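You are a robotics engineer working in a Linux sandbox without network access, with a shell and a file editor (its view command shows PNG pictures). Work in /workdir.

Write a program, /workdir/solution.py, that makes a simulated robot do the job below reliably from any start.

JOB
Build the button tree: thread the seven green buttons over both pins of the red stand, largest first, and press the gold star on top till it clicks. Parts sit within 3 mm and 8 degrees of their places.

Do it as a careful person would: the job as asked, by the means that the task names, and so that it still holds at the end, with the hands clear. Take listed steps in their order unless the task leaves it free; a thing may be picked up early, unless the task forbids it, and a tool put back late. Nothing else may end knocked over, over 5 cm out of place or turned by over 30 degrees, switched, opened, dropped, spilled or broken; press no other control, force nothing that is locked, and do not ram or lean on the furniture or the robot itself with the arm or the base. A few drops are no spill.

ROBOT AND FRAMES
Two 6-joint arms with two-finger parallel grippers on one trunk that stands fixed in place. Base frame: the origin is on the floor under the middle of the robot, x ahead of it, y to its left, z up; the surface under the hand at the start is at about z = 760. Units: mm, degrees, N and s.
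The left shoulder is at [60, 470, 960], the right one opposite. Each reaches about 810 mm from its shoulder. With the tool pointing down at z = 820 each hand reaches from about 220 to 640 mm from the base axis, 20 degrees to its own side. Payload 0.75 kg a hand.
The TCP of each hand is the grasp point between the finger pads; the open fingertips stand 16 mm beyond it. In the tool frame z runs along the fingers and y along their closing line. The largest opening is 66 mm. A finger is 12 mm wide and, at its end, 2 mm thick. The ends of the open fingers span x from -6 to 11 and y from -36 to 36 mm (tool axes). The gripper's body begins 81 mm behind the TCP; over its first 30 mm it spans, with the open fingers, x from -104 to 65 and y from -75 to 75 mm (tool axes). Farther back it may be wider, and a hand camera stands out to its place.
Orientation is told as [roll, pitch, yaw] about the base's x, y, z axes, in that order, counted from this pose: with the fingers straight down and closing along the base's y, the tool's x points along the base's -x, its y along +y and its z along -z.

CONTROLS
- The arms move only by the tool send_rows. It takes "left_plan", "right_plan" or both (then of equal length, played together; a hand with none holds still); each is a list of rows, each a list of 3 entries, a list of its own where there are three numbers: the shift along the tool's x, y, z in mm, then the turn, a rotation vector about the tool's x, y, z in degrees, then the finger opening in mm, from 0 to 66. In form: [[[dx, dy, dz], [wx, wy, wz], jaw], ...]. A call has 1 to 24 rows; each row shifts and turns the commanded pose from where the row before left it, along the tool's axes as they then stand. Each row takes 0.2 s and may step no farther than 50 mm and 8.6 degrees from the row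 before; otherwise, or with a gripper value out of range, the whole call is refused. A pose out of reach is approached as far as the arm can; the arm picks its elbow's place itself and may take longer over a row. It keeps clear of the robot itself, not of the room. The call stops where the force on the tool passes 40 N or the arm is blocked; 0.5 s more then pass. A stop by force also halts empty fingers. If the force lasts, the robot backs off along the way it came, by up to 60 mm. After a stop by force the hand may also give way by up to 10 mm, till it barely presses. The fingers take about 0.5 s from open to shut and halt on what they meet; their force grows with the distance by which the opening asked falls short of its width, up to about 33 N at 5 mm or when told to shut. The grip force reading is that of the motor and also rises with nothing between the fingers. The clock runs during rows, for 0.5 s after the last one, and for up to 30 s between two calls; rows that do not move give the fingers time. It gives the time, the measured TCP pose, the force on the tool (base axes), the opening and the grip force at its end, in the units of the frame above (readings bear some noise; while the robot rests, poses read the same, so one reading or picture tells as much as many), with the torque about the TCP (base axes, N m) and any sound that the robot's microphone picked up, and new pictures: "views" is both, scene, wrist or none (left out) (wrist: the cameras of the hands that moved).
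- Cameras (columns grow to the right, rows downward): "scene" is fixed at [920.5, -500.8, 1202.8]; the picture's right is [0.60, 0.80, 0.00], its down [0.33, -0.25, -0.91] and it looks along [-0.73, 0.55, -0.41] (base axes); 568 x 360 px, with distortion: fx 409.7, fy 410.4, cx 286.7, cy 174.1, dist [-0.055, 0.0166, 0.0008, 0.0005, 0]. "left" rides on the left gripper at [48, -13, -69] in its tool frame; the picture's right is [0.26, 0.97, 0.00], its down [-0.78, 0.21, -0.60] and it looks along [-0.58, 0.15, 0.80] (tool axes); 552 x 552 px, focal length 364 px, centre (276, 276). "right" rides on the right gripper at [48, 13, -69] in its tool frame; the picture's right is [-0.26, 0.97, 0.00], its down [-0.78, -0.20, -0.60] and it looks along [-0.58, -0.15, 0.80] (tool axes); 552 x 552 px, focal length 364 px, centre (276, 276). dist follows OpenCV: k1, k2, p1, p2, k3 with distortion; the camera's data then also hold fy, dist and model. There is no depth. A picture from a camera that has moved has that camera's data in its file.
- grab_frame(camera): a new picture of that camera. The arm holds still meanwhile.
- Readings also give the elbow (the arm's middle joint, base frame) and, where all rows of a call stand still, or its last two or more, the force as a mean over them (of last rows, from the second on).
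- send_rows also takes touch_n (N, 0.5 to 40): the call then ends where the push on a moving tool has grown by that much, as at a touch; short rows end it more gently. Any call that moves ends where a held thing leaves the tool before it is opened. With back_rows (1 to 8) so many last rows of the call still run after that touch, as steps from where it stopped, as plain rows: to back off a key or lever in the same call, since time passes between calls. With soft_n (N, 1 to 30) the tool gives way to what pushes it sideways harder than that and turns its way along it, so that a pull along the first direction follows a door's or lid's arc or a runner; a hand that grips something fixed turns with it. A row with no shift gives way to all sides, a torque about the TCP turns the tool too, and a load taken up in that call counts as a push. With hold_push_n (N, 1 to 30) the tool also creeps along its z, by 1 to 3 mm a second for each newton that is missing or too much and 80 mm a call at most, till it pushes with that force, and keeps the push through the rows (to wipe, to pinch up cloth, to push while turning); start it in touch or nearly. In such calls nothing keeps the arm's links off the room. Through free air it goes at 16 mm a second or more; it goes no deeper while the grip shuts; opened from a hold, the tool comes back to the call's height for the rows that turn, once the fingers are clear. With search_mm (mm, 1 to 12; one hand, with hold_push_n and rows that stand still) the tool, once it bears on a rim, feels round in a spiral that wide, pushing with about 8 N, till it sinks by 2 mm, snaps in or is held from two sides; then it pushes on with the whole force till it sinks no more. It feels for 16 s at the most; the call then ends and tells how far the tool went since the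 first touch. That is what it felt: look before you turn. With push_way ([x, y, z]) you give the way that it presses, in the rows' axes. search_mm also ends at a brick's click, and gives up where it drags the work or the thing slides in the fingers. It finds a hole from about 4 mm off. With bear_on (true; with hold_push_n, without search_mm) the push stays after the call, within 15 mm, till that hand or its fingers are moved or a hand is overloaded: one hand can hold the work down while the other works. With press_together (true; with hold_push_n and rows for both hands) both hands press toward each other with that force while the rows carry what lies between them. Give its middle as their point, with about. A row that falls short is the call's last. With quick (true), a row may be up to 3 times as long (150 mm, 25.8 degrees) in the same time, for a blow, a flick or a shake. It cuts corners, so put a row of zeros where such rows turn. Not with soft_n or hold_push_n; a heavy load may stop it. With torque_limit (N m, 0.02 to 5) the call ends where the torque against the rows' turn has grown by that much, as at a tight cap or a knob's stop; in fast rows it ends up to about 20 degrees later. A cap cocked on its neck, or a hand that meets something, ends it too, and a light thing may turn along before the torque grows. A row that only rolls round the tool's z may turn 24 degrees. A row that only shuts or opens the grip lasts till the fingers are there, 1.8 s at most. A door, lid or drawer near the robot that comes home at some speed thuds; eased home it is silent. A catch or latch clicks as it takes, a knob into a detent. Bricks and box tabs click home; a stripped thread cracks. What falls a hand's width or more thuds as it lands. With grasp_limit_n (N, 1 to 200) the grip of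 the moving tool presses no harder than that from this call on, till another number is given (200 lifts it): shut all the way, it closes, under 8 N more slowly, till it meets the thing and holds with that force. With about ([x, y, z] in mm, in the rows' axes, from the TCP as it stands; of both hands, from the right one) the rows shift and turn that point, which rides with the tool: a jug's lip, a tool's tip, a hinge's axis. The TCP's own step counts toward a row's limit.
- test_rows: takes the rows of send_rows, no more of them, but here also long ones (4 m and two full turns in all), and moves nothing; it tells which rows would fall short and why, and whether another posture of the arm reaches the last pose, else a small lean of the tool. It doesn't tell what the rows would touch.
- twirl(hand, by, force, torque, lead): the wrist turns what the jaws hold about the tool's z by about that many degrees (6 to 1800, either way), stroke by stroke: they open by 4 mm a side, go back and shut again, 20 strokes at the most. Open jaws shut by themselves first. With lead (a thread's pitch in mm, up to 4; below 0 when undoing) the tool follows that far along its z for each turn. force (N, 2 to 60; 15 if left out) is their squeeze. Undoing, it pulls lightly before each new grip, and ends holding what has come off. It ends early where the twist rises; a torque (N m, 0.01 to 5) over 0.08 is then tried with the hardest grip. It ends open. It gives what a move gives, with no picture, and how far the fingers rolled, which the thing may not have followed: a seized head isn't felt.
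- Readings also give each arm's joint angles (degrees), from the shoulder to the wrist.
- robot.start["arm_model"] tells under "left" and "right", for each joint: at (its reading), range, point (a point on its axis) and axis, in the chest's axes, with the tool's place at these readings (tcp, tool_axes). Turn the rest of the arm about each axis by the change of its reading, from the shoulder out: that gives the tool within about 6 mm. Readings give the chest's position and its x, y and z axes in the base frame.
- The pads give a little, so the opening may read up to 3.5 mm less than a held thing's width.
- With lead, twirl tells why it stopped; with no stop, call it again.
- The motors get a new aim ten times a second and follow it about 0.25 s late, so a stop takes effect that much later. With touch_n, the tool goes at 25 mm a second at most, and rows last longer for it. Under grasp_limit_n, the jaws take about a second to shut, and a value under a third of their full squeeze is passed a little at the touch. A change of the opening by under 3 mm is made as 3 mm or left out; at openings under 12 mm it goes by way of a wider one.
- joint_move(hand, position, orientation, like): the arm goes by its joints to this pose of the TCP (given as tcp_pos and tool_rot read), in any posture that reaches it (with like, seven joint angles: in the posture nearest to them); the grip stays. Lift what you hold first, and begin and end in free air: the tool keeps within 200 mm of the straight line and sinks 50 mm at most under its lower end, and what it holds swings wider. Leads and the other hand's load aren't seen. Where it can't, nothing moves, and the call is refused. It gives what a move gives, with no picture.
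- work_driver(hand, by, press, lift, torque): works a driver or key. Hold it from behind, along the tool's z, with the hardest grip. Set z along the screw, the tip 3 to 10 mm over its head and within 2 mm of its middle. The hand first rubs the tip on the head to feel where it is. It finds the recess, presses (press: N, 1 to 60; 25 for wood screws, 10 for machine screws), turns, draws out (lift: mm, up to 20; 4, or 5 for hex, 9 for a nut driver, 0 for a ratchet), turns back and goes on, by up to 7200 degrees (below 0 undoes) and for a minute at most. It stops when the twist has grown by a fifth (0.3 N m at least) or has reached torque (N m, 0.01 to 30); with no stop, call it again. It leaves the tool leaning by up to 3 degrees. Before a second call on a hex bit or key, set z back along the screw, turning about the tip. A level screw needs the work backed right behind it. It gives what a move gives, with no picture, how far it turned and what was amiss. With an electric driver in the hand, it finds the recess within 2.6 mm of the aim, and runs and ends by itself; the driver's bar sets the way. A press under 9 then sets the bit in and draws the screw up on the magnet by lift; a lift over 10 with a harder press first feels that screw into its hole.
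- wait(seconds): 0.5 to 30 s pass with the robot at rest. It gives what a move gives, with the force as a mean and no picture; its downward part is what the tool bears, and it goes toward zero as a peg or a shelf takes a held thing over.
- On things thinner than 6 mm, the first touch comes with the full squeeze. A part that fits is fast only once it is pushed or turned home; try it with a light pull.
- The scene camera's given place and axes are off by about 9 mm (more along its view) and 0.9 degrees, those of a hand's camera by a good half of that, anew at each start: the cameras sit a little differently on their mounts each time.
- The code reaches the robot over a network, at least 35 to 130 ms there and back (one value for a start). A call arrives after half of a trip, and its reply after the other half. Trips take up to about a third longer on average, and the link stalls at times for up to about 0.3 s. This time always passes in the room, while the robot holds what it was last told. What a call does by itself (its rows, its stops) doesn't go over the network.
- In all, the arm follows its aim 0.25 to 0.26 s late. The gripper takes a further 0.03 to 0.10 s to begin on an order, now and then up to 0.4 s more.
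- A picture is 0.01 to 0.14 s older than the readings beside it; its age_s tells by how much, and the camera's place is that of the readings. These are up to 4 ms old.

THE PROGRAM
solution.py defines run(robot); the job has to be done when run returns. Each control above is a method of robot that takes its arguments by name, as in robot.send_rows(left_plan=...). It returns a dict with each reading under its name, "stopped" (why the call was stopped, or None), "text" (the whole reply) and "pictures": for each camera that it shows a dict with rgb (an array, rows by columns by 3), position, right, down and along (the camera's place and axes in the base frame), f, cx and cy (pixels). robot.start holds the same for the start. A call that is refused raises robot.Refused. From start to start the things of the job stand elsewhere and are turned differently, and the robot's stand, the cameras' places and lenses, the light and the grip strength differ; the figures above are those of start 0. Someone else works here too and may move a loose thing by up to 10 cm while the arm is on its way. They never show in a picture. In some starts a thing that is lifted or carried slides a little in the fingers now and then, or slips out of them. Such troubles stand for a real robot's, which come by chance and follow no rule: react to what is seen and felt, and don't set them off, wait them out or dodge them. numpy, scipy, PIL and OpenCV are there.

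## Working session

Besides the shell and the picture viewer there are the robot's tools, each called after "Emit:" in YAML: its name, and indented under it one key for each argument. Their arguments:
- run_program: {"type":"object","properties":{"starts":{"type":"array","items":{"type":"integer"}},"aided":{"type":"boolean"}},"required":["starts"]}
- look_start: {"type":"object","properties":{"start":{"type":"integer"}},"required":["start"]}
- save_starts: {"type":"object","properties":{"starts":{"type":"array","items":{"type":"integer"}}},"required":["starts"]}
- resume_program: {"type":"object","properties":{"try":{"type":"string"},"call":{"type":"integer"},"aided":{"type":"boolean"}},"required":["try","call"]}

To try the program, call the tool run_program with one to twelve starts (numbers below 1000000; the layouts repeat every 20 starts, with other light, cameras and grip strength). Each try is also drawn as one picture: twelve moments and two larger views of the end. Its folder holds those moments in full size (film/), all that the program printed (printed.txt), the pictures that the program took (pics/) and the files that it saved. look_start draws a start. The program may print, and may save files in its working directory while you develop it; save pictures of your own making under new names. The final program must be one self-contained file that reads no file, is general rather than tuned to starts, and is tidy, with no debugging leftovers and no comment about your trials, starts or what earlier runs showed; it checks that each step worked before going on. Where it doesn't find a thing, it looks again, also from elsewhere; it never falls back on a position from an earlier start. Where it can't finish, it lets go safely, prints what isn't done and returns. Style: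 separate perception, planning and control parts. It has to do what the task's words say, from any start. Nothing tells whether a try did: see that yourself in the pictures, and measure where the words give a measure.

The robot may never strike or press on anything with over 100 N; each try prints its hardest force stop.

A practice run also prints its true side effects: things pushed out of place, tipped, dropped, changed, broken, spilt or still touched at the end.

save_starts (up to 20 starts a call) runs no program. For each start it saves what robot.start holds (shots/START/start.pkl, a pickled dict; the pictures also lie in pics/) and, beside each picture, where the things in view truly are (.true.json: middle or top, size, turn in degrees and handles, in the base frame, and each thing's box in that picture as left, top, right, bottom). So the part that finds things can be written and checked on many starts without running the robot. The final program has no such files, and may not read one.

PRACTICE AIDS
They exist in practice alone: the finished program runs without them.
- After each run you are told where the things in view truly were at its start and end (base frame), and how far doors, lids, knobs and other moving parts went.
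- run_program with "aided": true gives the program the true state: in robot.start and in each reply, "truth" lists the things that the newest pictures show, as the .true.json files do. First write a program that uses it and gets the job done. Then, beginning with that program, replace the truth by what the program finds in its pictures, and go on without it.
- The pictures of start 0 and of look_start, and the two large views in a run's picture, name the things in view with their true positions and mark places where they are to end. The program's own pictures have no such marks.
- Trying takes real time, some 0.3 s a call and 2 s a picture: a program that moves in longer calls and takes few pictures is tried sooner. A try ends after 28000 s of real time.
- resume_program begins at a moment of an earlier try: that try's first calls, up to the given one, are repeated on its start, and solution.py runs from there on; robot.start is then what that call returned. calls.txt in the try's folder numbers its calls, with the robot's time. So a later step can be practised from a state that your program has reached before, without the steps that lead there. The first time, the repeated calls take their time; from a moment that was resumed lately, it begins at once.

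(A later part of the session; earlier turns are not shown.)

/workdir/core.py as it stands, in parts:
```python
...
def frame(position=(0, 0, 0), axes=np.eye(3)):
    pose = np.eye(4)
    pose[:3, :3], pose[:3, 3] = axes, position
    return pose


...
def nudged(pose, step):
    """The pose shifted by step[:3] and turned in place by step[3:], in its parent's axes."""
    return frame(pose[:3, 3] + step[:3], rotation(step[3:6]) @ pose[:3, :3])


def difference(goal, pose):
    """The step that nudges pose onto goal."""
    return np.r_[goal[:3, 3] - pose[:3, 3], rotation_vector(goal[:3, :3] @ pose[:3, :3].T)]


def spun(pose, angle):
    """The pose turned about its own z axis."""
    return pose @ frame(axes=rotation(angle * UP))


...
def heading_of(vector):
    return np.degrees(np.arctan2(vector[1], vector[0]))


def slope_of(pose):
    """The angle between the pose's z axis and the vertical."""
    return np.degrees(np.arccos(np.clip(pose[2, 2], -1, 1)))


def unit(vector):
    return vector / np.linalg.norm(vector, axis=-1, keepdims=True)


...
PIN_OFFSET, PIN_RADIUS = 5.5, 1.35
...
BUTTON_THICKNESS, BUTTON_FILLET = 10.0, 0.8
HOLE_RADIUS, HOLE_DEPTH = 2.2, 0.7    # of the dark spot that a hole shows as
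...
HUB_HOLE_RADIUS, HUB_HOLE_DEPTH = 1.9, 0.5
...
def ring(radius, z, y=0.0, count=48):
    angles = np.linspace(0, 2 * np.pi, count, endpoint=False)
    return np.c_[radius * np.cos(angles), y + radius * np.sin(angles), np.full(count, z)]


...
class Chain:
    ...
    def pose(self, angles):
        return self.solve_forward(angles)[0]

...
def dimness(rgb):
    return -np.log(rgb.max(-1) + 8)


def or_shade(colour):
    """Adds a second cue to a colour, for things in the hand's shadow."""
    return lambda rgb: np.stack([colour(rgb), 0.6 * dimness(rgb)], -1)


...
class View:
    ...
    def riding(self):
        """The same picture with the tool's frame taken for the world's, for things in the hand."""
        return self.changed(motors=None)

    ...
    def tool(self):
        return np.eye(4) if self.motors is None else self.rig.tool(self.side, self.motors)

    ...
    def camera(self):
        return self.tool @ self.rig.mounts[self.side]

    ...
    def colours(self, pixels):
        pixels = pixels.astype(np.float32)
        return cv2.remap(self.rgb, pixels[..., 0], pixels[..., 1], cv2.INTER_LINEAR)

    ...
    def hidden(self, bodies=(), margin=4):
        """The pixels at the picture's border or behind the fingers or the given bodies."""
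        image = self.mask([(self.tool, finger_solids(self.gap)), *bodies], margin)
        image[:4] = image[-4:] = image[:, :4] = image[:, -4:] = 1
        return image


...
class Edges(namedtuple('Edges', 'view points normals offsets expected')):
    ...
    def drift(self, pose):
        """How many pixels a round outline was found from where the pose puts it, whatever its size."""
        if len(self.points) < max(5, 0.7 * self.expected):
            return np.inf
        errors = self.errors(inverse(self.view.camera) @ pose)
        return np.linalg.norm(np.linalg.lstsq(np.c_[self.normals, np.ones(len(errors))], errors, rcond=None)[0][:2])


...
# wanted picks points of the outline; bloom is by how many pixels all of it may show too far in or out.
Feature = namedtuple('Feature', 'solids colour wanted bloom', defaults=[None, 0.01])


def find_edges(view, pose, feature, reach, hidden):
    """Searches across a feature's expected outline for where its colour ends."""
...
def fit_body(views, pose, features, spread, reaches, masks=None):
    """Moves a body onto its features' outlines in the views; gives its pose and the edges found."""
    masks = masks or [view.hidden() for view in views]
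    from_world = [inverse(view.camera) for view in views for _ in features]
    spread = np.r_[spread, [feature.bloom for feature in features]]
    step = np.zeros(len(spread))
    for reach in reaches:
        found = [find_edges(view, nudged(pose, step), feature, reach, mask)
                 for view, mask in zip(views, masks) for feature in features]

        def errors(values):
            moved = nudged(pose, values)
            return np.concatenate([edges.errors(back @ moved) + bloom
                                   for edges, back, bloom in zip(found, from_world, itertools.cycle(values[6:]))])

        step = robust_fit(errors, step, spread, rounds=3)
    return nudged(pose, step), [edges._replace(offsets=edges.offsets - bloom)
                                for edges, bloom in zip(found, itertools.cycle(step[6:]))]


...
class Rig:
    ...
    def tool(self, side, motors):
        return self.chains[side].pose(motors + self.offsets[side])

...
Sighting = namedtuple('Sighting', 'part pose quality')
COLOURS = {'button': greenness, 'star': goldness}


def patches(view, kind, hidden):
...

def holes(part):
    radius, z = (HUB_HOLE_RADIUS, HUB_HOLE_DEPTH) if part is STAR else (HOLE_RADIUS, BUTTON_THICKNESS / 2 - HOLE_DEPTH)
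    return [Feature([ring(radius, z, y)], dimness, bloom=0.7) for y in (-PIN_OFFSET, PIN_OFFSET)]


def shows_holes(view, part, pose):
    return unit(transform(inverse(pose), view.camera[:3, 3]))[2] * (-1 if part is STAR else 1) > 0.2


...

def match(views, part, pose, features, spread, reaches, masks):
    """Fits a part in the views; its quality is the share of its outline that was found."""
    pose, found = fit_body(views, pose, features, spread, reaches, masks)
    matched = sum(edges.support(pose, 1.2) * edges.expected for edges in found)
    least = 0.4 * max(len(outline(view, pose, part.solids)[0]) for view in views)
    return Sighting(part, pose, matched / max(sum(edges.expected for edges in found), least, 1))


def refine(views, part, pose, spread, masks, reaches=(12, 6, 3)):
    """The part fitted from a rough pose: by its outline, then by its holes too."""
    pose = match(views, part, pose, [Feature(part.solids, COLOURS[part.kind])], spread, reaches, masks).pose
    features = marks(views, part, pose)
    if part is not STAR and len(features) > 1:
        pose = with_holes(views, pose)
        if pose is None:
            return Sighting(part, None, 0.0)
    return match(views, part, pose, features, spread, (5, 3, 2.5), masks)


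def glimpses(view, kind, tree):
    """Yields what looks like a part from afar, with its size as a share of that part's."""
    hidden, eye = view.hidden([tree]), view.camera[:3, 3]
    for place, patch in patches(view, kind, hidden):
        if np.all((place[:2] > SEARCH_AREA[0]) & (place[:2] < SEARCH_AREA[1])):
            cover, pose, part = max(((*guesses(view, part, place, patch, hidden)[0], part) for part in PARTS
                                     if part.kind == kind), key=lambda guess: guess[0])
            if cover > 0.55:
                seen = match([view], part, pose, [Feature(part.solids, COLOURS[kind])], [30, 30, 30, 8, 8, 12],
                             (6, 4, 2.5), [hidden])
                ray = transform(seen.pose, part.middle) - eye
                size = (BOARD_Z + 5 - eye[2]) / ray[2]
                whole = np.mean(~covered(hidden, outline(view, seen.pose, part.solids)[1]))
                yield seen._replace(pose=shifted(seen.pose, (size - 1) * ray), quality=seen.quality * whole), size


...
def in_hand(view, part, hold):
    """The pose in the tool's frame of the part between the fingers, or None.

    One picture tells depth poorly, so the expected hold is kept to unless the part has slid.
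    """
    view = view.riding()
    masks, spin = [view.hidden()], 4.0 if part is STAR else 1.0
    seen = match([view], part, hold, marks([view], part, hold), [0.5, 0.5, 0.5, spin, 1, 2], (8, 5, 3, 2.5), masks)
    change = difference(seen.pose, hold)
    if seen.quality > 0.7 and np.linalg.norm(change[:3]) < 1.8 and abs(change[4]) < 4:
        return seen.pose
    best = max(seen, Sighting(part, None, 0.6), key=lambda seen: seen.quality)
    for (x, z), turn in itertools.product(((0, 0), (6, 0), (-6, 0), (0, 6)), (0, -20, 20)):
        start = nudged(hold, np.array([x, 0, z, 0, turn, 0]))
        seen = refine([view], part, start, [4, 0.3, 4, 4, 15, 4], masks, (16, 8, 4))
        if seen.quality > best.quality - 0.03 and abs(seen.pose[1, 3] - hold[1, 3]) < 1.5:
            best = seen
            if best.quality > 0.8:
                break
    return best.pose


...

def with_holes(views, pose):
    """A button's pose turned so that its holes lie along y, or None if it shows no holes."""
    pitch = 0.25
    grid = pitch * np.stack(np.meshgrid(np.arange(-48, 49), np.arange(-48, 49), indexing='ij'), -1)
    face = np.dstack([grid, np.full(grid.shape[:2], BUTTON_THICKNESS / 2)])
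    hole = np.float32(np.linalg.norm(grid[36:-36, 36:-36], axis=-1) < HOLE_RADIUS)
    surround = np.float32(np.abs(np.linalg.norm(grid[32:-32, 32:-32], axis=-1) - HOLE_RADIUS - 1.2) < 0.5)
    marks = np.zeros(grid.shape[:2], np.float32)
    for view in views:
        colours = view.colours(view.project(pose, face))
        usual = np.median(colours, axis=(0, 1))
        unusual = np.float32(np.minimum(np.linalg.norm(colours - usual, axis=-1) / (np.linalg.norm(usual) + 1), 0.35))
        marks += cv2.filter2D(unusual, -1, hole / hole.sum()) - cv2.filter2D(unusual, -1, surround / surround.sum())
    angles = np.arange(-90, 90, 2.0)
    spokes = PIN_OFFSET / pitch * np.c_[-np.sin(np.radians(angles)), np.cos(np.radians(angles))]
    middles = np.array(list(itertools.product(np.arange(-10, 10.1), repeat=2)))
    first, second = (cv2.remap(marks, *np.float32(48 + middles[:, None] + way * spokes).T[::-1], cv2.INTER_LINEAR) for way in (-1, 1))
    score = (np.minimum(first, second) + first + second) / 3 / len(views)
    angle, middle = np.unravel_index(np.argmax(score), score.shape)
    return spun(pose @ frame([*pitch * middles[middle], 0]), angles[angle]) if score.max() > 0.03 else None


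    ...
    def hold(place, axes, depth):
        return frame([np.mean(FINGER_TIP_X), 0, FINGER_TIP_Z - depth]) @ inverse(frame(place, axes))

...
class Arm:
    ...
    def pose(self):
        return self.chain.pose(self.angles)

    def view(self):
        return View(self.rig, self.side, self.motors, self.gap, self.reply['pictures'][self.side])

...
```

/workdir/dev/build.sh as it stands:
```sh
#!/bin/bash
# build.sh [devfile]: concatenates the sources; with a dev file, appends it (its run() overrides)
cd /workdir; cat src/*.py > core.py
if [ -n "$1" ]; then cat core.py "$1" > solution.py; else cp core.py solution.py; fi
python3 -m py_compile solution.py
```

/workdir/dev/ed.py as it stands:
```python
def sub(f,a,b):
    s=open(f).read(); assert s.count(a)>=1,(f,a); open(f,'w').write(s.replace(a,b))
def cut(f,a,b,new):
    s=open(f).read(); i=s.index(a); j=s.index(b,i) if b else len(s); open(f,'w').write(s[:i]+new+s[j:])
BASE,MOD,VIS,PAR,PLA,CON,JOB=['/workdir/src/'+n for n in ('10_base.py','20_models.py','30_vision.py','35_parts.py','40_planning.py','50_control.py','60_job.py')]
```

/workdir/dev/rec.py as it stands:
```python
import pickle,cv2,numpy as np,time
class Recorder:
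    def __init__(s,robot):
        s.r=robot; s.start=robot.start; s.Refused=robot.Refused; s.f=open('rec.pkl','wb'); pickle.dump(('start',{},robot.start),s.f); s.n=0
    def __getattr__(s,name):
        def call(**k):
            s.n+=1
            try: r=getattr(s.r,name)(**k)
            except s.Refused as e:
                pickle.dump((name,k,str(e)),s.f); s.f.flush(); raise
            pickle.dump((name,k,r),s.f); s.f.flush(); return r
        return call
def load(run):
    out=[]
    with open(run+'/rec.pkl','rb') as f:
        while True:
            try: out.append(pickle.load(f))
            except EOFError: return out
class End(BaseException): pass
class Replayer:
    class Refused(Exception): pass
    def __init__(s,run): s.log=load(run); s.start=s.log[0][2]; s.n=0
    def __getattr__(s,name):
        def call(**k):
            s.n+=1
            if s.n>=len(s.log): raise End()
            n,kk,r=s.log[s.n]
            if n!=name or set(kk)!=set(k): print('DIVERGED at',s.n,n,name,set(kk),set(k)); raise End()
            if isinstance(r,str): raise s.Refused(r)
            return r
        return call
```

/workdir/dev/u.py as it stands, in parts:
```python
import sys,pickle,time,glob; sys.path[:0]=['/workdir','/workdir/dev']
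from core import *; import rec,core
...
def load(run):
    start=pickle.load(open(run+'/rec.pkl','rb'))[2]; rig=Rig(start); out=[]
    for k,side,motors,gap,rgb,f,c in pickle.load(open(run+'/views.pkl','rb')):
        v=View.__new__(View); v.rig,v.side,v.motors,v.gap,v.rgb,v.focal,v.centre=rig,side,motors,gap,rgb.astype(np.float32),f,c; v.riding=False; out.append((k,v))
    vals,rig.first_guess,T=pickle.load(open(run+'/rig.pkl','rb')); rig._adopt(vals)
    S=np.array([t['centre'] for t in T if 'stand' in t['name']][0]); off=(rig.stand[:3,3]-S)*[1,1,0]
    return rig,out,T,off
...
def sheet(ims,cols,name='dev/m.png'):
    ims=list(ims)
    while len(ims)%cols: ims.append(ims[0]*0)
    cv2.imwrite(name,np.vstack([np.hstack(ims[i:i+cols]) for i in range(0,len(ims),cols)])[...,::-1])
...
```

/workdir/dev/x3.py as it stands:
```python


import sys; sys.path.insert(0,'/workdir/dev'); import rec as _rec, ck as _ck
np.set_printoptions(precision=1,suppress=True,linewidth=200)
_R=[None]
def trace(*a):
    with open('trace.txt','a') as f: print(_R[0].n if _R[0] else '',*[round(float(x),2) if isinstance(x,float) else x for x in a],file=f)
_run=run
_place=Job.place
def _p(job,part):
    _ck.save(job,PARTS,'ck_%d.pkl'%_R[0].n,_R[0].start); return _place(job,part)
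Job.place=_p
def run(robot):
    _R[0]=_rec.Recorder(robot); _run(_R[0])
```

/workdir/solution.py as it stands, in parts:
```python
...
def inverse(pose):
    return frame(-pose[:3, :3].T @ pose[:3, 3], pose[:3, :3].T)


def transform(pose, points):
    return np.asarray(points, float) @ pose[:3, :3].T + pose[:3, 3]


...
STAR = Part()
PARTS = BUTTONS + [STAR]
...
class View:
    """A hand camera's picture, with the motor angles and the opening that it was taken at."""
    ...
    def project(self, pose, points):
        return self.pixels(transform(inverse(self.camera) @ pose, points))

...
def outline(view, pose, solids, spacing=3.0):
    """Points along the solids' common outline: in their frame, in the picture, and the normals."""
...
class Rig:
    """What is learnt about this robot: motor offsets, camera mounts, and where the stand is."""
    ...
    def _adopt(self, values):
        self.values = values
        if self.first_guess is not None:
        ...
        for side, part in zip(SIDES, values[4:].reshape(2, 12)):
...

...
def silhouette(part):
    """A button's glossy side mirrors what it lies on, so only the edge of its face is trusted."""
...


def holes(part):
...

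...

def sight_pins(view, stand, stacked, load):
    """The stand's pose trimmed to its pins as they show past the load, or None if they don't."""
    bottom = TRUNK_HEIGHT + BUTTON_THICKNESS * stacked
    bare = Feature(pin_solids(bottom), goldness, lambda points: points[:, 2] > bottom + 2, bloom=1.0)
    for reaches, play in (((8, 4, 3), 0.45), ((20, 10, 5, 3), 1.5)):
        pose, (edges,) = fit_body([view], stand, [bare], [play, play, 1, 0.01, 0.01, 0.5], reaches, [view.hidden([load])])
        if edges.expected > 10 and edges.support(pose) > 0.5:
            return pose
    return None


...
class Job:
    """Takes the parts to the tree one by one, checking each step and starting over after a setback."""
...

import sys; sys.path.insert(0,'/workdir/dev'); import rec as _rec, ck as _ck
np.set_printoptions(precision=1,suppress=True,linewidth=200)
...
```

```bash
cd /workdir; cat > dev/mk.py <<'EOF'
# mk.py run... : replays each run with its own solution.py and stores the perception calls in run/set.pkl
import sys,os,pickle,types,copy; sys.path[:0]=['/workdir/dev']
os.environ['OMP_NUM_THREADS']=os.environ['OPENBLAS_NUM_THREADS']='1'
import rec,numpy as np,cv2; cv2.setNumThreads(1)
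for run in sys.argv[1:]:
    src=open(run+'/solution.py').read(); src=src[:src.index("import sys; sys.path.insert(0,'/workdir/dev')")]
    m=types.ModuleType('m'); exec(src,m.__dict__); m.trace=lambda *a:None; m.print=lambda *a:None
    R=rec.Replayer(run); out=[]; depth=[0]; J=[]
    vinit=m.View.__init__
    def vi(s,rig,side,motors,gap,picture): vinit(s,rig,side,motors,gap,picture); s.pic=picture; s.n=R.n
    m.View.__init__=vi
    init=m.Job.__init__
    def i2(s,robot): init(s,robot); J.append(s)
    m.Job.__init__=i2
    def pack(x):
        if isinstance(x,m.View): return dict(view=x.n,side=x.side,motors=x.motors,gap=x.gap,pic=x.pic)
        if isinstance(x,m.Part): return dict(part=x.width)
        if isinstance(x,m.Sighting): return dict(pose=x.pose,quality=x.quality)
        if isinstance(x,(list,tuple)): return [pack(y) for y in x]
        if isinstance(x,np.ndarray) and x.dtype==np.uint8: return None
        return copy.deepcopy(x)
    for name in ('locate','refine','in_hand','unmoved','sight_pins','seated'):
        def wrap(f,name=name):
            def g(*a,**k):
                depth[0]+=1
                try: r=f(*a,**k)
                finally: depth[0]-=1
                if not depth[0]: out.append(dict(n=R.n,name=name,a=pack(a),r=pack(r),truth=R.log[R.n][2].get('truth'),stand=J[0].rig.stand.copy(),stacked=len(J[0].planner.stacked),held=J[0].held and (J[0].held.part.width,J[0].held.hold)))
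                return r
            return g
        if hasattr(m,name): setattr(m,name,wrap(getattr(m,name)))
    try: m.run(R)
    except (rec.End,TypeError): pass
    pickle.dump((R.start,J[0].rig.values,J[0].rig.first_guess,out),open(run+'/set.pkl','wb')); print(run,len(out),R.n,len(R.log),flush=True)
EOF
cat >> dev/u.py <<'EOF'
def dataset(run,*names):
    start,values,first,out=pickle.load(open(run+'/set.pkl','rb')); rig=Rig(start); rig.first_guess=first; rig._adopt(values)
    def unpack(x):
        if isinstance(x,dict) and 'view' in x: return View(rig,x['side'],x['motors'],x['gap'],x['pic'])
        if isinstance(x,dict) and 'part' in x: return [p for p in PARTS if p.width==x['part']][0]
        return [unpack(y) for y in x] if isinstance(x,list) else x
    for d in out:
        if d['name'] in names: yield dict(d,a=unpack(d['a']),rig=rig,run=run)
def true(d,part):
    for t in d['truth'] or []:
        if (t['name']==part if isinstance(part,str) else t['name']=='star topper' if part is STAR else t['name']=='jumbo button' and t['size'][0]==part.width): return t
def zoom(v,part,pose,label,S=320,gamma=.6):
    c=v.project(pose,part.middle); h=v.focal*(part.reach+5)/transform(inverse(v.camera)@pose,part.middle)[2]
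    M=np.array([[S/2/h,0,S/2-S/2/h*c[0]],[0,S/2/h,S/2-S/2/h*c[1]]])
    im=cv2.warpAffine(np.uint8(255*(v.rgb.clip(0,255)/255)**gamma),M,(S,S),flags=cv2.INTER_CUBIC)
    for f in [silhouette(part),*holes(part)]:
        for p in outline(v,pose,f.solids)[1]: cv2.circle(im,tuple(np.int32(M@np.r_[p,1])),1,(255,0,255),-1)
    cv2.putText(im,label,(4,16),0,.5,(255,255,0),2); return im
RUNS=sorted(r[:-8] for r in glob.glob('/workdir/runs/*/set.pkl'))
EOF
(python3 dev/mk.py runs/014_start* runs/012_start{0,2} > /tmp/mk1.log 2>&1 &) ; time python3 dev/mk.py runs/013_start* runs/012_start{3,4,5,6} 2>&1 | tail -20; cat /tmp/mk1.log
```

```text
runs/013_start10 66 258 259
runs/013_start11 50 183 184
runs/013_start6 55 202 203
runs/013_start7 64 222 223
runs/013_start8 56 202 203
runs/013_start9 62 228 229
runs/012_start3 69 229 230
runs/012_start4 60 211 212
runs/012_start5 69 254 255
runs/012_start6 58 196 197
runs/014_start12 63 220 221
runs/014_start13 62 239 240
runs/014_start14 60 215 216
runs/014_start15 65 232 233
runs/014_start16 8 51 52
runs/014_start17 63 232 233
runs/014_start18 98 328 329
runs/014_start19 58 205 206
runs/012_start0 64 218 219
real	3m52.809s
user	3m46.560s
sys	0m3.422s
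```

```bash
cd /workdir; cat > dev/t31.py <<'EOF'
# hole finder variants on all button views with a known pose
from u import *
core.trace=lambda *a:None
def finder(views,pose,mode):
    pitch=.25; N=60
    grid=pitch*np.stack(np.meshgrid(np.arange(-N,N+1),np.arange(-N,N+1),indexing='ij'),-1)
    face=np.dstack([grid,np.full(grid.shape[:2],BUTTON_THICKNESS/2-HOLE_DEPTH*(mode>0))])
    R=np.linalg.norm(grid[N-16:N+17,N-16:N+17],axis=-1)
    hole=np.float32(R<HOLE_RADIUS); sur=np.float32(abs(R-HOLE_RADIUS-1.2)<.5); K=hole/hole.sum()-sur/sur.sum()
    marks=0
    for v in views:
        c=v.colours(v.project(pose,face))
        if mode==0: usual=np.median(c[12:-12,12:-12],axis=(0,1))
        else: usual=cv2.medianBlur(np.uint8(c),(0,33,41,33)[mode]).astype(np.float32)
        un=np.float32(np.minimum(np.linalg.norm(c-usual,axis=-1)/(np.linalg.norm(usual,axis=-1)+1),(.35,.35,.35,.6)[mode]))
        marks=marks+cv2.filter2D(un,-1,K)
    angles=np.arange(-90,90,2.0)
    spokes=PIN_OFFSET/pitch*np.c_[-np.sin(np.radians(angles)),np.cos(np.radians(angles))]
    middles=np.array(list(itertools.product(np.arange(-10,10.1),repeat=2)))
    a,b=(cv2.remap(marks,*np.float32(N+middles[:,None]+w*spokes).T[::-1],cv2.INTER_LINEAR) for w in (-1,1))
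    s=(np.minimum(a,b)+a+b)/3/len(views); k,m=np.unravel_index(np.argmax(s),s.shape)
    rival=s[abs((angles-angles[k]+90)%180-90)>20].max()
    return spun(pose@frame([*pitch*middles[m],0]),angles[k]),s.max(),rival
rows=[];ims=[]
for run in RUNS:
    for d in dataset(run,'locate','refine','in_hand'):
        part=d['a'][1]; pose=d['r']['pose'] if d['name']=='refine' else d['r']
        if part is STAR or pose is None or (d['name']=='refine' and d['r']['quality']<.5): continue
        t=true(d,part)
        if not t: continue
        for v in (d['a'][0] if d['name']!='in_hand' else [d['a'][0]]):
            P=v.tool@pose if d['name']=='in_hand' else pose
            if np.linalg.norm(P[:3,3]-t['centre'])>25 or not shows_holes(v,part,P): continue
            row=[]
            for mode in range(4):
                Q,s,r=finder([v],spun(P,37),mode); row+=[(heading_of(Q[:3,1])-t['yaw']+90)%180-90,s,r]
            e=(heading_of(P[:3,1])-t['yaw']+90)%180-90
            sup=[find_edges(v,P,h,2.5,v.hidden()) for h in holes(part)]
            dr=[x.drift(P) for x in sup]
            rows.append(row+[e,t['tilt'],max(dr)])
            if (max(abs(np.array(row[::3])))>9 and t['tilt']<10) or max(dr)>1.5:
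                print(run[-11:],d['n'],d['name'],part.width,t['tilt'],np.array(row),'e %.0f'%e,np.array(dr)); ims.append(zoom(v,part,P,'%s %d'%(run[-7:],d['n']),213))
rows=np.array(rows); print(len(rows))
for m in range(4): print(m,np.percentile(rows[:,3*m+1],[0,1,5,50]),np.percentile(rows[:,3*m+2]/rows[:,3*m+1],[50,95,99,100]))
print(np.percentile(rows[:,-1].clip(max=9),[50,90,95,99]))
sheet(ims[:36],6)
EOF
time python3 dev/t31.py
```

```text
/012_start0 41 locate 52 13 [-3.94  0.22  0.1  -1.99  0.22  0.09 -1.99  0.22  0.09 -1.99  0.24  0.1 ] e 1 [inf inf]
/012_start2 164 in_hand 25 0 [ 0.39  0.21  0.05 -1.61  0.2   0.07  0.39  0.2   0.07  0.39  0.4   0.14] e -1 [ inf 1.87]
/012_start2 166 in_hand 25 1 [ 5.67  0.13  0.12 -2.33  0.21  0.1  -2.33  0.21  0.11 -0.33  0.38  0.15] e 1 [0.61  inf]
/012_start3 70 in_hand 46 0 [-0.96  0.24  0.09  1.04  0.28  0.09  1.04  0.29  0.1   1.04  0.48  0.16] e 0 [ inf 0.23]
/012_start3 127 locate 30 28 [-2.12  0.23  0.11 -2.12  0.22  0.1  -2.12  0.23  0.11 -2.12  0.24  0.11] e 1 [inf inf]
/012_start3 133 in_hand 30 25 [33.21  0.13  0.13 -2.69  0.22  0.11 -4.69  0.21  0.11 -2.69  0.41  0.17] e -2 [0.9  1.52]
/012_start3 134 in_hand 30 6 [-6.58  0.15  0.1  -4.59  0.17  0.09 -4.59  0.17  0.1  -4.59  0.25  0.16] e -6 [ inf 1.03]
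/012_start4 77 locate 46 0 [2.09 0.25 0.1  0.09 0.28 0.1  0.09 0.29 0.1  0.09 0.46 0.15] e 1 [2.89 2.57]
/012_start4 78 refine 46 0 [ 3.92  0.11  0.07 -2.08  0.26  0.1  -0.08  0.26  0.1  -2.08  0.45  0.16] e 3 [0.58 2.64]
/012_start4 82 in_hand 46 0 [-18.25   0.06   0.06   5.74   0.14   0.14 -24.24   0.14   0.14   3.74   0.27   0.23] e -15 [ inf 0.04]
/012_start6 79 refine 46 0 [0.81 0.22 0.1  0.81 0.28 0.1  0.81 0.29 0.1  0.81 0.42 0.14] e -0 [0.27  inf]
/012_start6 84 in_hand 46 1 [20.2   0.11  0.06  0.21  0.26  0.13 -1.79  0.26  0.16 -1.79  0.4   0.18] e 25 [inf inf]
/012_start6 85 in_hand 46 2 [-1.43  0.15  0.08  0.57  0.28  0.1   0.57  0.26  0.12  0.57  0.49  0.16] e -2 [inf inf]
/012_start6 155 in_hand 25 39 [ 5.15  0.14  0.13 -0.76  0.19  0.15 -0.76  0.18  0.15  1.17  0.31  0.22] e 31 [ inf 1.07]
013_start10 199 in_hand 25 30 [-41.05   0.06   0.05   5.34   0.14   0.08   1.05   0.12   0.08   3.19   0.26   0.11] e -2 [ inf 0.35]
/013_start6 87 in_hand 46 0 [21.76  0.14  0.07  1.81  0.26  0.13 -0.18  0.26  0.16  1.81  0.4   0.17] e 25 [inf inf]
/013_start6 88 in_hand 46 5 [1.45 0.12 0.07 1.45 0.27 0.13 1.45 0.26 0.15 1.45 0.48 0.18] e 0 [inf inf]
/013_start6 157 locate 25 39 [-2.57  0.17  0.09  1.65  0.22  0.09  1.65  0.22  0.09  1.65  0.28  0.12] e -6 [0.73 1.75]
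/013_start7 147 locate 25 0 [-52.77   0.     0.   -52.77   0.     0.   -52.77   0.     0.   -52.77   0.     0.  ] e 0 [inf inf]
/013_start9 163 in_hand 25 0 [3.02 0.19 0.09 3.02 0.18 0.09 3.02 0.18 0.1  1.02 0.31 0.14] e 2 [0.34 2.06]
014_start12 142 locate 25 28 [0.89 0.19 0.1  0.89 0.27 0.11 0.89 0.26 0.11 0.89 0.45 0.16] e 0 [2.02 2.04]
014_start13 164 in_hand 30 0 [1.11 0.12 0.11 1.11 0.24 0.11 1.11 0.24 0.11 1.11 0.39 0.14] e 0 [0.24  inf]
014_start14 31 in_hand 58 1 [ 1.14  0.19  0.12  1.14  0.25  0.11  1.14  0.25  0.11 -0.86  0.39  0.18] e 0 [0.13  inf]
014_start15 42 locate 52 0 [1.56 0.28 0.11 1.56 0.3  0.1  1.56 0.3  0.1  1.56 0.52 0.18] e 1 [1.64 1.53]
014_start17 183 in_hand 25 0 [-11.12   0.14   0.1   -1.12   0.19   0.1   -1.12   0.19   0.11  -1.12   0.36   0.16] e -2 [0.48 0.59]
014_start18 82 refine 46 0 [-28.24   0.12   0.1   -0.24   0.27   0.1   -0.24   0.25   0.1   -0.24   0.51   0.16] e -27 [inf inf]
014_start18 88 in_hand 46 0 [-1.43  0.25  0.1  -1.43  0.3   0.1  -1.43  0.3   0.1  -1.43  0.53  0.18] e -24 [ inf 3.22]
014_start18 89 in_hand 46 2 [-0.37  0.21  0.1  -2.37  0.25  0.1  -2.37  0.25  0.09 -2.37  0.45  0.16] e -21 [ inf 1.73]
014_start18 96 in_hand 46 2 [0.44 0.2  0.1  0.44 0.25 0.1  0.44 0.25 0.09 0.44 0.45 0.17] e -19 [ inf 1.47]
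014_start18 101 in_hand 46 2 [ 0.39  0.2   0.09 -1.61  0.25  0.1  -1.61  0.25  0.1  -3.61  0.46  0.19] e -17 [ inf 0.58]
014_start18 108 in_hand 46 2 [ 0.29  0.21  0.09 -1.71  0.26  0.1  -1.71  0.26  0.1   0.29  0.47  0.17] e -13 [4.3  0.28]
014_start18 204 in_hand 30 0 [-53.74   0.08   0.07  -1.74   0.26   0.1   -1.74   0.25   0.12  -1.74   0.46   0.16] e -3 [0.92 0.15]
686
0 [0.   0.1  0.14 0.27] [nan nan nan nan]
1 [0.   0.17 0.23 0.3 ] [nan nan nan nan]
2 [0.   0.18 0.23 0.3 ] [nan nan nan nan]
3 [0.   0.28 0.39 0.5 ] [nan nan nan nan]
[0.38 0.91 1.25 9.  ]/workdir/dev/t31.py:44: RuntimeWarning: invalid value encountered in divide
  for m in range(4): print(m,np.percentile(rows[:,3*m+1],[0,1,5,50]),np.percentile(rows[:,3*m+2]/rows[:,3*m+1],[50,95,99,100]))

real	0m29.208s
user	0m27.605s
sys	0m1.240s
```

View /workdir/dev/m.png

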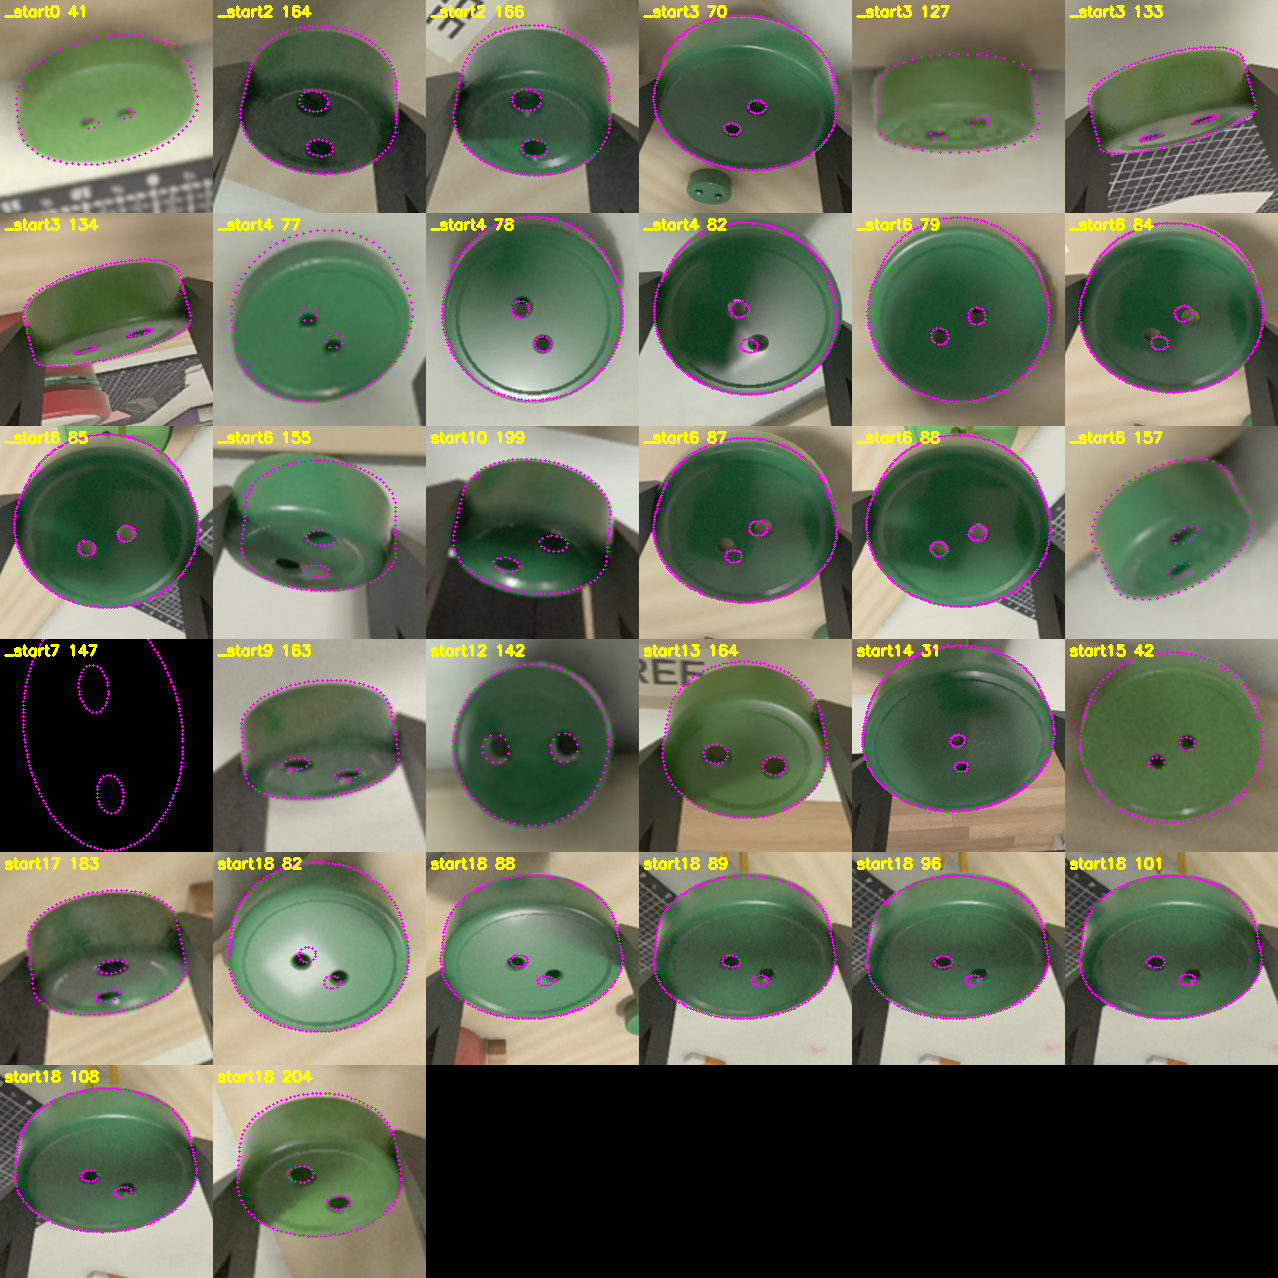

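```bash
cd /workdir/dev; cat > e43.py <<'EOF'
from ed import *
cut(PAR,'def holes(part):','def match(','''def whole_outline(part):
    return Feature(part.solids, or_shade(COLOURS[part.kind]), bloom=0.7)


def holes(part):
    """A hole shows dark, or in the colour of what lies behind it."""
    def hollowness(rgb):
        return np.stack([dimness(rgb), -0.6 * COLOURS[part.kind](rgb)], -1)

    radius, z = (HUB_HOLE_RADIUS, HUB_HOLE_DEPTH) if part is STAR else (HOLE_RADIUS, BUTTON_THICKNESS / 2 - HOLE_DEPTH)
    return [Feature([ring(radius, z, y)], hollowness, bloom=0.7) for y in (-PIN_OFFSET, PIN_OFFSET)]


def shows_holes(view, part, pose):
    return unit(transform(inverse(pose), view.camera[:3, 3]))[2] * (-1 if part is STAR else 1) > 0.2


def hole_likeness(view, face):
    """How much each point of a grid on a button's face looks like the middle of a hole."""
    radii = HOLE_GRID * np.hypot(*np.mgrid[-16:17, -16:17])
    hole, surround = radii < HOLE_RADIUS, np.abs(radii - HOLE_RADIUS - 1.2) < 0.5
    colours = view.colours(view.project(np.eye(4), face))
    usual = np.float32(cv2.medianBlur(np.uint8(colours), 33))
    unusual = np.linalg.norm(colours - usual, axis=-1) / (np.linalg.norm(usual, axis=-1) + 1)
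    return cv2.filter2D(np.minimum(unusual, 0.6), -1, hole / hole.sum() - surround / surround.sum())


def onto_holes(views, pose):
    """A button's pose centred on its holes and turned so that they lie along y, or None if it shows none."""
    grid = np.dstack([*(HOLE_GRID * np.mgrid[-60:61, -60:61]), np.full((121, 121), BUTTON_THICKNESS / 2 - HOLE_DEPTH)])
    likeness = sum(hole_likeness(view, transform(pose, grid)) for view in views) / len(views)
    angles = np.arange(-90, 90, 2.0)
    spokes = PIN_OFFSET / HOLE_GRID * np.c_[-np.sin(np.radians(angles)), np.cos(np.radians(angles))]
    middles = np.array(list(itertools.product(np.arange(-10, 10.1), repeat=2)))
    first, second = (cv2.remap(likeness, *np.float32(60 + middles[:, None] + way * spokes).T[::-1], cv2.INTER_LINEAR)
                     for way in (-1, 1))
    score = (np.minimum(first, second) + first + second) / 3
    angle, middle = np.unravel_index(np.argmax(score), score.shape)
    return spun(pose @ frame([*HOLE_GRID * middles[middle], 0]), angles[angle]) if score.max() > 0.1 else None


''')
cut(PAR,'def refine(','def glimpses(','''def pinpoint(views, part, pose, spread, masks, reaches=(5, 3, 2.5)):
    """The part fitted from a close guess, by its holes too where they show."""
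    if not all(shows_holes(view, part, pose) for view in views):
        return match(views, part, pose, [whole_outline(part)], spread, reaches, masks)
    pose = pose if part is STAR else onto_holes(views, pose)
    if pose is None:
        return Sighting(part, None, 0.0)
    return match(views, part, pose, [silhouette(part), *holes(part)], spread, reaches, masks)


def refine(views, part, pose, spread, masks, reaches=(12, 6, 3)):
    """The part fitted from a rough guess."""
    pose = match(views, part, pose, [Feature(part.solids, COLOURS[part.kind])], spread, reaches, masks).pose
    return pinpoint(views, part, pose, spread, masks)


''')
cut(PAR,'\n\ndef with_holes(',None,'\n')
sub(PAR,"COLOURS = {'button': greenness, 'star': goldness}\n","COLOURS = {'button': greenness, 'star': goldness}\nHOLE_GRID = 0.25    # the pitch at which a button's face is sampled\n")
sub(PAR,'''    seen = match([view], part, hold, marks([view], part, hold), [0.5, 0.5, 0.5, spin, 1, 2], (8, 5, 3, 2.5), masks)
    change = difference(seen.pose, hold)
    if seen.quality > 0.7 and np.linalg.norm(change[:3]) < 1.8 and abs(change[4]) < 4:
        return seen.pose
''','''    seen = pinpoint([view], part, hold, [0.5, 0.5, 0.5, spin, 1, 2], masks, (8, 5, 3, 2.5))
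    if seen.quality > 0.7 and np.linalg.norm((seen.pose - hold)[:3, 3]) < 1.8 and abs(seen.pose[:3, 2] @ hold[:3, 2]) > 0.996:
        return seen.pose
''')
EOF
python3 e43.py; cd ..; dev/build.sh dev/x3.py
cat > dev/t32.py <<'EOF'
# locate with the right and the neighbouring sizes: quality and bloom
from u import *
core.trace=lambda *a:None
last=[]
rf=core.robust_fit
def spy(*a,**k):
    r=rf(*a,**k); last[:]=r[6:]; return r
core.robust_fit=spy
rows=[]
for run in RUNS[int(sys.argv[1])::2]:
    for d in dataset(run,'locate'):
        views,part,near,tree=d['a']; pose=d['r']; t=true(d,part)
        if pose is None or part is STAR: continue
        if not t or np.linalg.norm(pose[:3,3]-t['centre'])>25: print('wrong',run[-11:],d['n'],part.width,pose[:3,3],slope_of(pose)); 
        masks=[v.hidden([tree]) for v in views]; k=PARTS.index(part); row=[]
        for j in (k,k-1,k+1):
            if 0<=j<7:
                s=refine(views,PARTS[j],pose,[10,10,6,15,15,15],masks,(18,10,5,3)); row+=[s.quality,last[0] if last else 0,0 if s.pose is None else s.pose[2,3]-pose[2,3]]
            else: row+=[0,9,0]
        rows.append(row)
        if row[0]<.85 or abs(row[1])>1.5 or (row[3]>.6 and abs(row[4])<3) or (row[6]>.6 and abs(row[7])<3): print(run[-11:],d['n'],part.width,len(views),np.array(row))
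rows=np.array(rows); print(len(rows)); print(np.percentile(rows,[0,5,50,95,100],axis=0))
EOF
export OMP_NUM_THREADS=1 OPENBLAS_NUM_THREADS=1; python3 dev/t32.py 0 > /tmp/a.log & python3 dev/t32.py 1; wait; cat /tmp/a.log
```

```text
/012_start2 173 25 2 [ 0.98  0.13 -0.12  0.66 -2.49 -0.26  0.    9.    0.  ]
/012_start4 45 52 2 [ 0.99 -0.29  0.23  0.65 -2.99 -2.49  0.52  3.17  1.12]
/012_start6 94 40 1 [  0.97   0.12  -0.43   0.95  -0.83 -15.79   0.93   1.35  11.83]
013_start11 134 25 1 [  1.     0.12  -0.09   1.    -2.4  -12.34   0.     9.     0.  ]
/013_start7 43 52 1 [  0.99  -0.27  -0.01   0.95  -0.64 -15.05   0.96   0.95  13.21]
/013_start7 147 25 2 [  1.     0.34   0.12   0.86  -1.65 -18.96   0.     9.     0.  ]
/013_start9 157 25 2 [ 1.   -0.24  0.01  0.68 -2.75 -0.03  0.    9.    0.  ]
014_start15 42 52 2 [ 0.8  -0.41 -0.    0.61 -2.54 -4.07  0.57  3.18  1.98]
014_start15 190 25 2 [ 0.96  0.23  0.01  0.66 -2.35  0.    0.    9.    0.  ]
014_start17 59 52 1 [  1.    -0.37  -0.02   0.95  -0.68 -13.56   0.96   1.3   11.28]
014_start19 158 25 2 [ 1.    0.44  0.    0.61 -2.5  -0.42  0.    9.    0.  ]
91
[[  0.8   -0.79  -0.71   0.    -4.79 -18.96   0.     0.12  -0.54]
 [  0.96  -0.5   -0.26   0.    -4.55  -8.32   0.     1.32   0.  ]
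 [  1.     0.06  -0.     0.58  -3.08  -0.87   0.54   3.64   0.7 ]
 [  1.     0.6    0.13   0.83   9.     0.15   0.76   9.     4.14]
 [  1.     0.91   1.52   1.     9.     2.29   0.96   9.    13.21]]
/012_start0 25 58 1 [ 1.   -0.55  1.02  0.    9.    0.    0.98  0.83 12.08]
/012_start0 41 52 2 [ 0.74  0.29 -0.43  0.64 -2.3  -1.97  0.41  1.02  1.46]
/012_start0 134 30 2 [ 0.94 -0.15  0.23  0.72 -0.43 -0.32  0.27  0.06  0.24]
/012_start3 127 30 2 [ 0.85  0.17 -0.23  0.67 -1.52 -0.82  0.53  1.26 -0.42]
/012_start5 39 58 1 [ 1.   -0.11  0.24  0.    9.    0.    0.99  0.66  9.71]
/012_start5 41 58 1 [ 1.    0.06 -0.11  0.    9.    0.    0.99  1.06  9.9 ]
/012_start5 61 52 2 [ 1.    0.4  -0.37  0.61 -2.46 -4.18  0.69  2.82  0.97]
/012_start5 115 35 2 [ 1.    0.22 -0.17  0.7  -4.52 -1.55  0.61 -0.44  9.23]
013_start10 77 46 2 [ 0.99 -0.06 -0.    0.64 -2.58 -4.27  0.65  4.95  1.76]
013_start10 138 35 2 [ 1.    0.03 -0.    0.66 -2.79 -2.66  0.45  2.2   2.6 ]
013_start10 157 30 2 [ 0.99  0.07  0.01  0.67 -3.97 -1.02  0.61  2.35  0.32]
013_start10 171 30 2 [ 0.99 -0.17 -0.    0.63 -2.19 -0.71  0.57  3.73  0.68]
/013_start6 59 52 2 [ 1.    0.07 -0.01  0.57 -4.81 -1.78  0.63  1.51  3.67]
/013_start6 99 40 1 [  0.96   0.27   0.11   1.    -0.86 -14.59   0.95   1.26  12.85]
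/013_start8 25 58 1 [ 1.   -0.08 -0.05  0.    9.    0.    0.97  0.98 12.19]
/013_start8 102 35 2 [ 0.93 -0.73  0.03  0.59 -2.03  0.69  0.69  2.08  0.97]
/013_start8 119 35 2 [ 0.97  0.07 -0.    0.62 -2.83 -0.5   0.41  1.08  0.26]
/013_start8 135 30 1 [  1.     0.09  -0.01   0.94  -1.13 -16.55   0.81   1.73  16.37]
014_start14 93 40 2 [ 1.    0.16 -0.    0.65 -2.92 -2.78  0.81  3.83  0.98]
014_start14 111 35 1 [  1.    -0.77   0.03   0.89  -0.97 -14.69   1.     2.28   8.84]
014_start14 128 30 2 [ 1.   -0.19  0.01  0.62 -2.86 -0.68  0.74  4.28  0.48]
014_start16 49 52 2 [ 1.    0.35 -0.01  0.63 -3.01 -3.58  0.61  1.01  2.87]
014_start18 45 52 2 [ 1.    0.09  0.01  0.6  -2.87 -4.01  0.55  4.07  2.04]
014_start18 139 35 1 [  0.98  -0.03  -0.28   0.96  -0.6  -18.23   0.96   1.35  15.59]
014_start18 178 30 2 [ 0.98 -0.04 -0.02  0.7  -2.59  0.41  0.71  2.31  0.96]
wrong 014_start18 257 30 [ 356.88 -109.19  772.95] 7.692060653604954
014_start18 257 30 2 [  0.67  -2.89   0.48   0.32  -1.05 -11.06   1.    -0.02   0.77]
wrong 014_start18 271 30 [ 352.87 -105.22  774.11] 1.1488121982663795
014_start18 271 30 2 [ 0.96 -3.84 -0.05  0.   -0.    0.    1.    0.    0.  ]
wrong 014_start18 278 30 [ 353.09 -105.49  773.84] 0.8842499562655547
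014_start18 278 30 2 [ 0.95 -3.78  0.02  0.46 -1.1  -0.22  0.97 -0.02  0.14]
wrong 014_start18 285 30 [ 352.93 -105.33  773.9 ] 1.1706429382599386
014_start18 285 30 2 [ 0.94 -3.84  0.01  0.28  0.12 -3.8   1.   -0.08  0.08]
wrong 014_start18 292 30 [ 352.79 -105.39  774.04] 1.3483542758164893
014_start18 292 30 2 [ 0.97 -3.88 -0.01  0.25  0.19 -3.65  1.   -0.04 -0.01]
wrong 014_start18 297 30 [ 352.74 -105.09  773.77] 2.9142313206396593
014_start18 297 30 2 [ 0.6  -3.69  0.56  0.18  0.12 -1.56  1.   -0.03  0.75]
wrong 014_start18 303 30 [ 353.07 -105.25  773.85] 1.0885592039798262
014_start18 303 30 2 [ 0.94 -3.83  0.01  0.34  0.46 -0.98  1.   -0.03  0.02]
wrong 014_start18 310 30 [ 352.93 -105.28  774.17] 0.8393182650477841
014_start18 310 30 2 [ 0.9  -3.89 -0.01  0.34 -0.72 -3.75  1.   -0.07  0.04]
wrong 014_start18 317 30 [ 352.78 -105.34  774.29] 1.0206759038744144
014_start18 317 30 2 [ 0.91 -3.78 -0.    0.    0.    0.    1.   -0.08  0.15]
wrong 014_start18 324 30 [ 352.81 -105.26  774.01] 0.9005712054447733
014_start18 324 30 2 [ 0.97 -3.71  0.05  0.2   0.19 -3.28  1.   -0.01  0.12]
91
[[  0.6   -3.89  -0.68   0.    -4.81 -18.23   0.    -0.44  -0.42]
 [  0.89  -3.8   -0.36   0.    -4.38  -9.1    0.    -0.06  -0.  ]
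 [  1.    -0.03   0.     0.57  -2.46  -1.13   0.58   3.2    0.96]
 [  1.     0.56   0.27   0.83   9.     0.07   1.     9.    10.99]
 [  1.     0.84   1.02   1.     9.     0.69   1.     9.    16.37]]
```

```bash
cd /workdir/dev; cat > e44.py <<'EOF'
from ed import *
sub(VIS,'''    return nudged(pose, step), [edges._replace(offsets=edges.offsets - bloom)
                                for edges, bloom in zip(found, itertools.cycle(step[6:]))]''','''    blooms = itertools.cycle(np.clip(step[6:], -MOST_BLOOM, MOST_BLOOM))
    return nudged(pose, step), [edges._replace(offsets=edges.offsets - bloom) for edges, bloom in zip(found, blooms)]''')
sub(VIS,"defaults=[None, 0.01])\n","defaults=[None, 0.01])\nMOST_BLOOM = 1.0    # an outline that is farther in or out belongs to a thing of another size\n")
EOF
python3 e44.py; cd ..; dev/build.sh dev/x3.py
cat > dev/t33.py <<'EOF'
# in_hand on all cases: changes from the recorded results, and errors against the truth
from u import *
core.trace=lambda *a:None
ims=[]; rows=[]
for run in RUNS[int(sys.argv[1])::2]:
    for d in dataset(run,'in_hand'):
        v,part,hold=d['a']; t=true(d,part); old=d['r']
        if not t: continue
        t0=time.process_time(); new=in_hand(v,part,hold); dt=time.process_time()-t0
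        def err(h):
            if h is None: return np.full(3,99.)
            W=v.tool@h; return np.array([(heading_of(W[:3,1])-t['yaw']+90)%180-90 if t['tilt']<15 else 0,slope_of(W)-t['tilt'],transform(W,[0,0,25*(part is STAR)])[2]-t['centre'][2]])
        rows.append(np.r_[part is STAR,err(old),err(new),dt])
        if new is None or abs(err(new)[:2]).max()>4.5 or dt>.35:
            print(run[-11:],d['n'],part.width,t['tilt'],err(old),err(new),round(dt,2),None if new is None else difference(new,hold)); ims.append(zoom(v.riding(),part,hold if new is None else new,'%s %d'%(run[-7:],d['n']),213))
rows=np.array(rows)
for s in (0,1):
    r=rows[rows[:,0]==s]; print(s,len(r),np.percentile(abs(r[:,1:]),[50,90],axis=0))
sheet(ims[:18],6,'dev/m%s.png'%sys.argv[1])
EOF
export OMP_NUM_THREADS=1 OPENBLAS_NUM_THREADS=1; python3 dev/t33.py 0 > /tmp/a.log & python3 dev/t33.py 1; wait; cat /tmp/a.log; python3 -c "
import cv2,numpy as np; cv2.imwrite('dev/m.png',np.vstack([cv2.imread('dev/m%d.png'%k) for k in (1,0)]))"
```

```text
/012_start2 202 24 105 [0.   0.72 0.75] [ 0.   -5.49 -0.92] 0.03 [ 0.05  0.04 -0.15 -1.39 -1.21 -0.82]
/012_start6 101 40 1 [2.17 0.28 0.26] [-0.45  0.24 -0.17] 0.44 [ 0.55 -2.89 -0.22  0.01  0.07  0.69]
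/012_start6 156 25 6 [0.61 0.44 0.59] [-1.81 -0.84 -1.32] 0.44 [ 0.58 -2.31 -0.69 11.75 -1.04 26.23]
/012_start6 173 24 85 [0.   0.1  0.76] [ 0.   -0.08  0.61] 0.56 [-0.68 -1.54 -1.52 -4.81  0.47 -1.22]
014_start17 205 24 98 [ 0.   -1.86 -3.13] [ 0.   -1.86 -3.13] 0.51 [ -2.85  -0.32   0.72 -24.08  -3.03  -2.9 ]
0 102 [[0.52 0.35 1.12 0.42 0.34 1.05 0.04]
 [1.39 0.93 2.72 1.22 0.92 2.63 0.08]]
1 17 [[0.   0.6  1.11 0.   0.37 1.12 0.04]
 [1.74 1.63 2.85 1.74 2.08 2.85 0.34]]
/012_start0 193 24 1 [2.51 3.45 1.39] [3.13 3.02 1.26] 0.61 [-1.42  0.01  0.18 -1.85  3.84 -0.45]
/012_start3 92 40 24 [0.   0.07 2.  ] [0.   0.15 1.38] 0.56 [-0.74  2.96  0.23 -1.41  0.28 -0.45]
/012_start3 134 30 6 [-5.59  0.21  1.52] [-6.1   0.33  2.09] 0.02 [ 0.55 -0.04 -0.55  2.68 -0.63  3.05]
/013_start6 181 24 91 [ 0.   -0.23  1.43] [ 0.   -0.23  1.43] 0.37 [  1.65  -0.45  -7.01 -29.25   4.85  -4.59]
014_start12 60 52 0 [0.96 0.69 0.04] [ 0.95  0.7  -0.04] 0.5 [ 0.34 -0.25 -0.43 -0.09 -0.47 -0.41]
014_start14 175 24 98 [ 0.   -0.32 -1.09] [ 0.    0.73 -1.32] 0.52 [ 0.25 -0.1  -0.76 -5.41  0.6  -0.81]
0 92 [[0.72 0.45 0.98 0.54 0.39 0.86 0.04]
 [2.92 1.38 2.06 1.93 0.81 1.96 0.07]]
1 21 [[0.   0.59 0.89 0.   0.58 0.87 0.04]
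 [1.73 2.27 1.58 2.05 2.26 1.72 0.37]]
```

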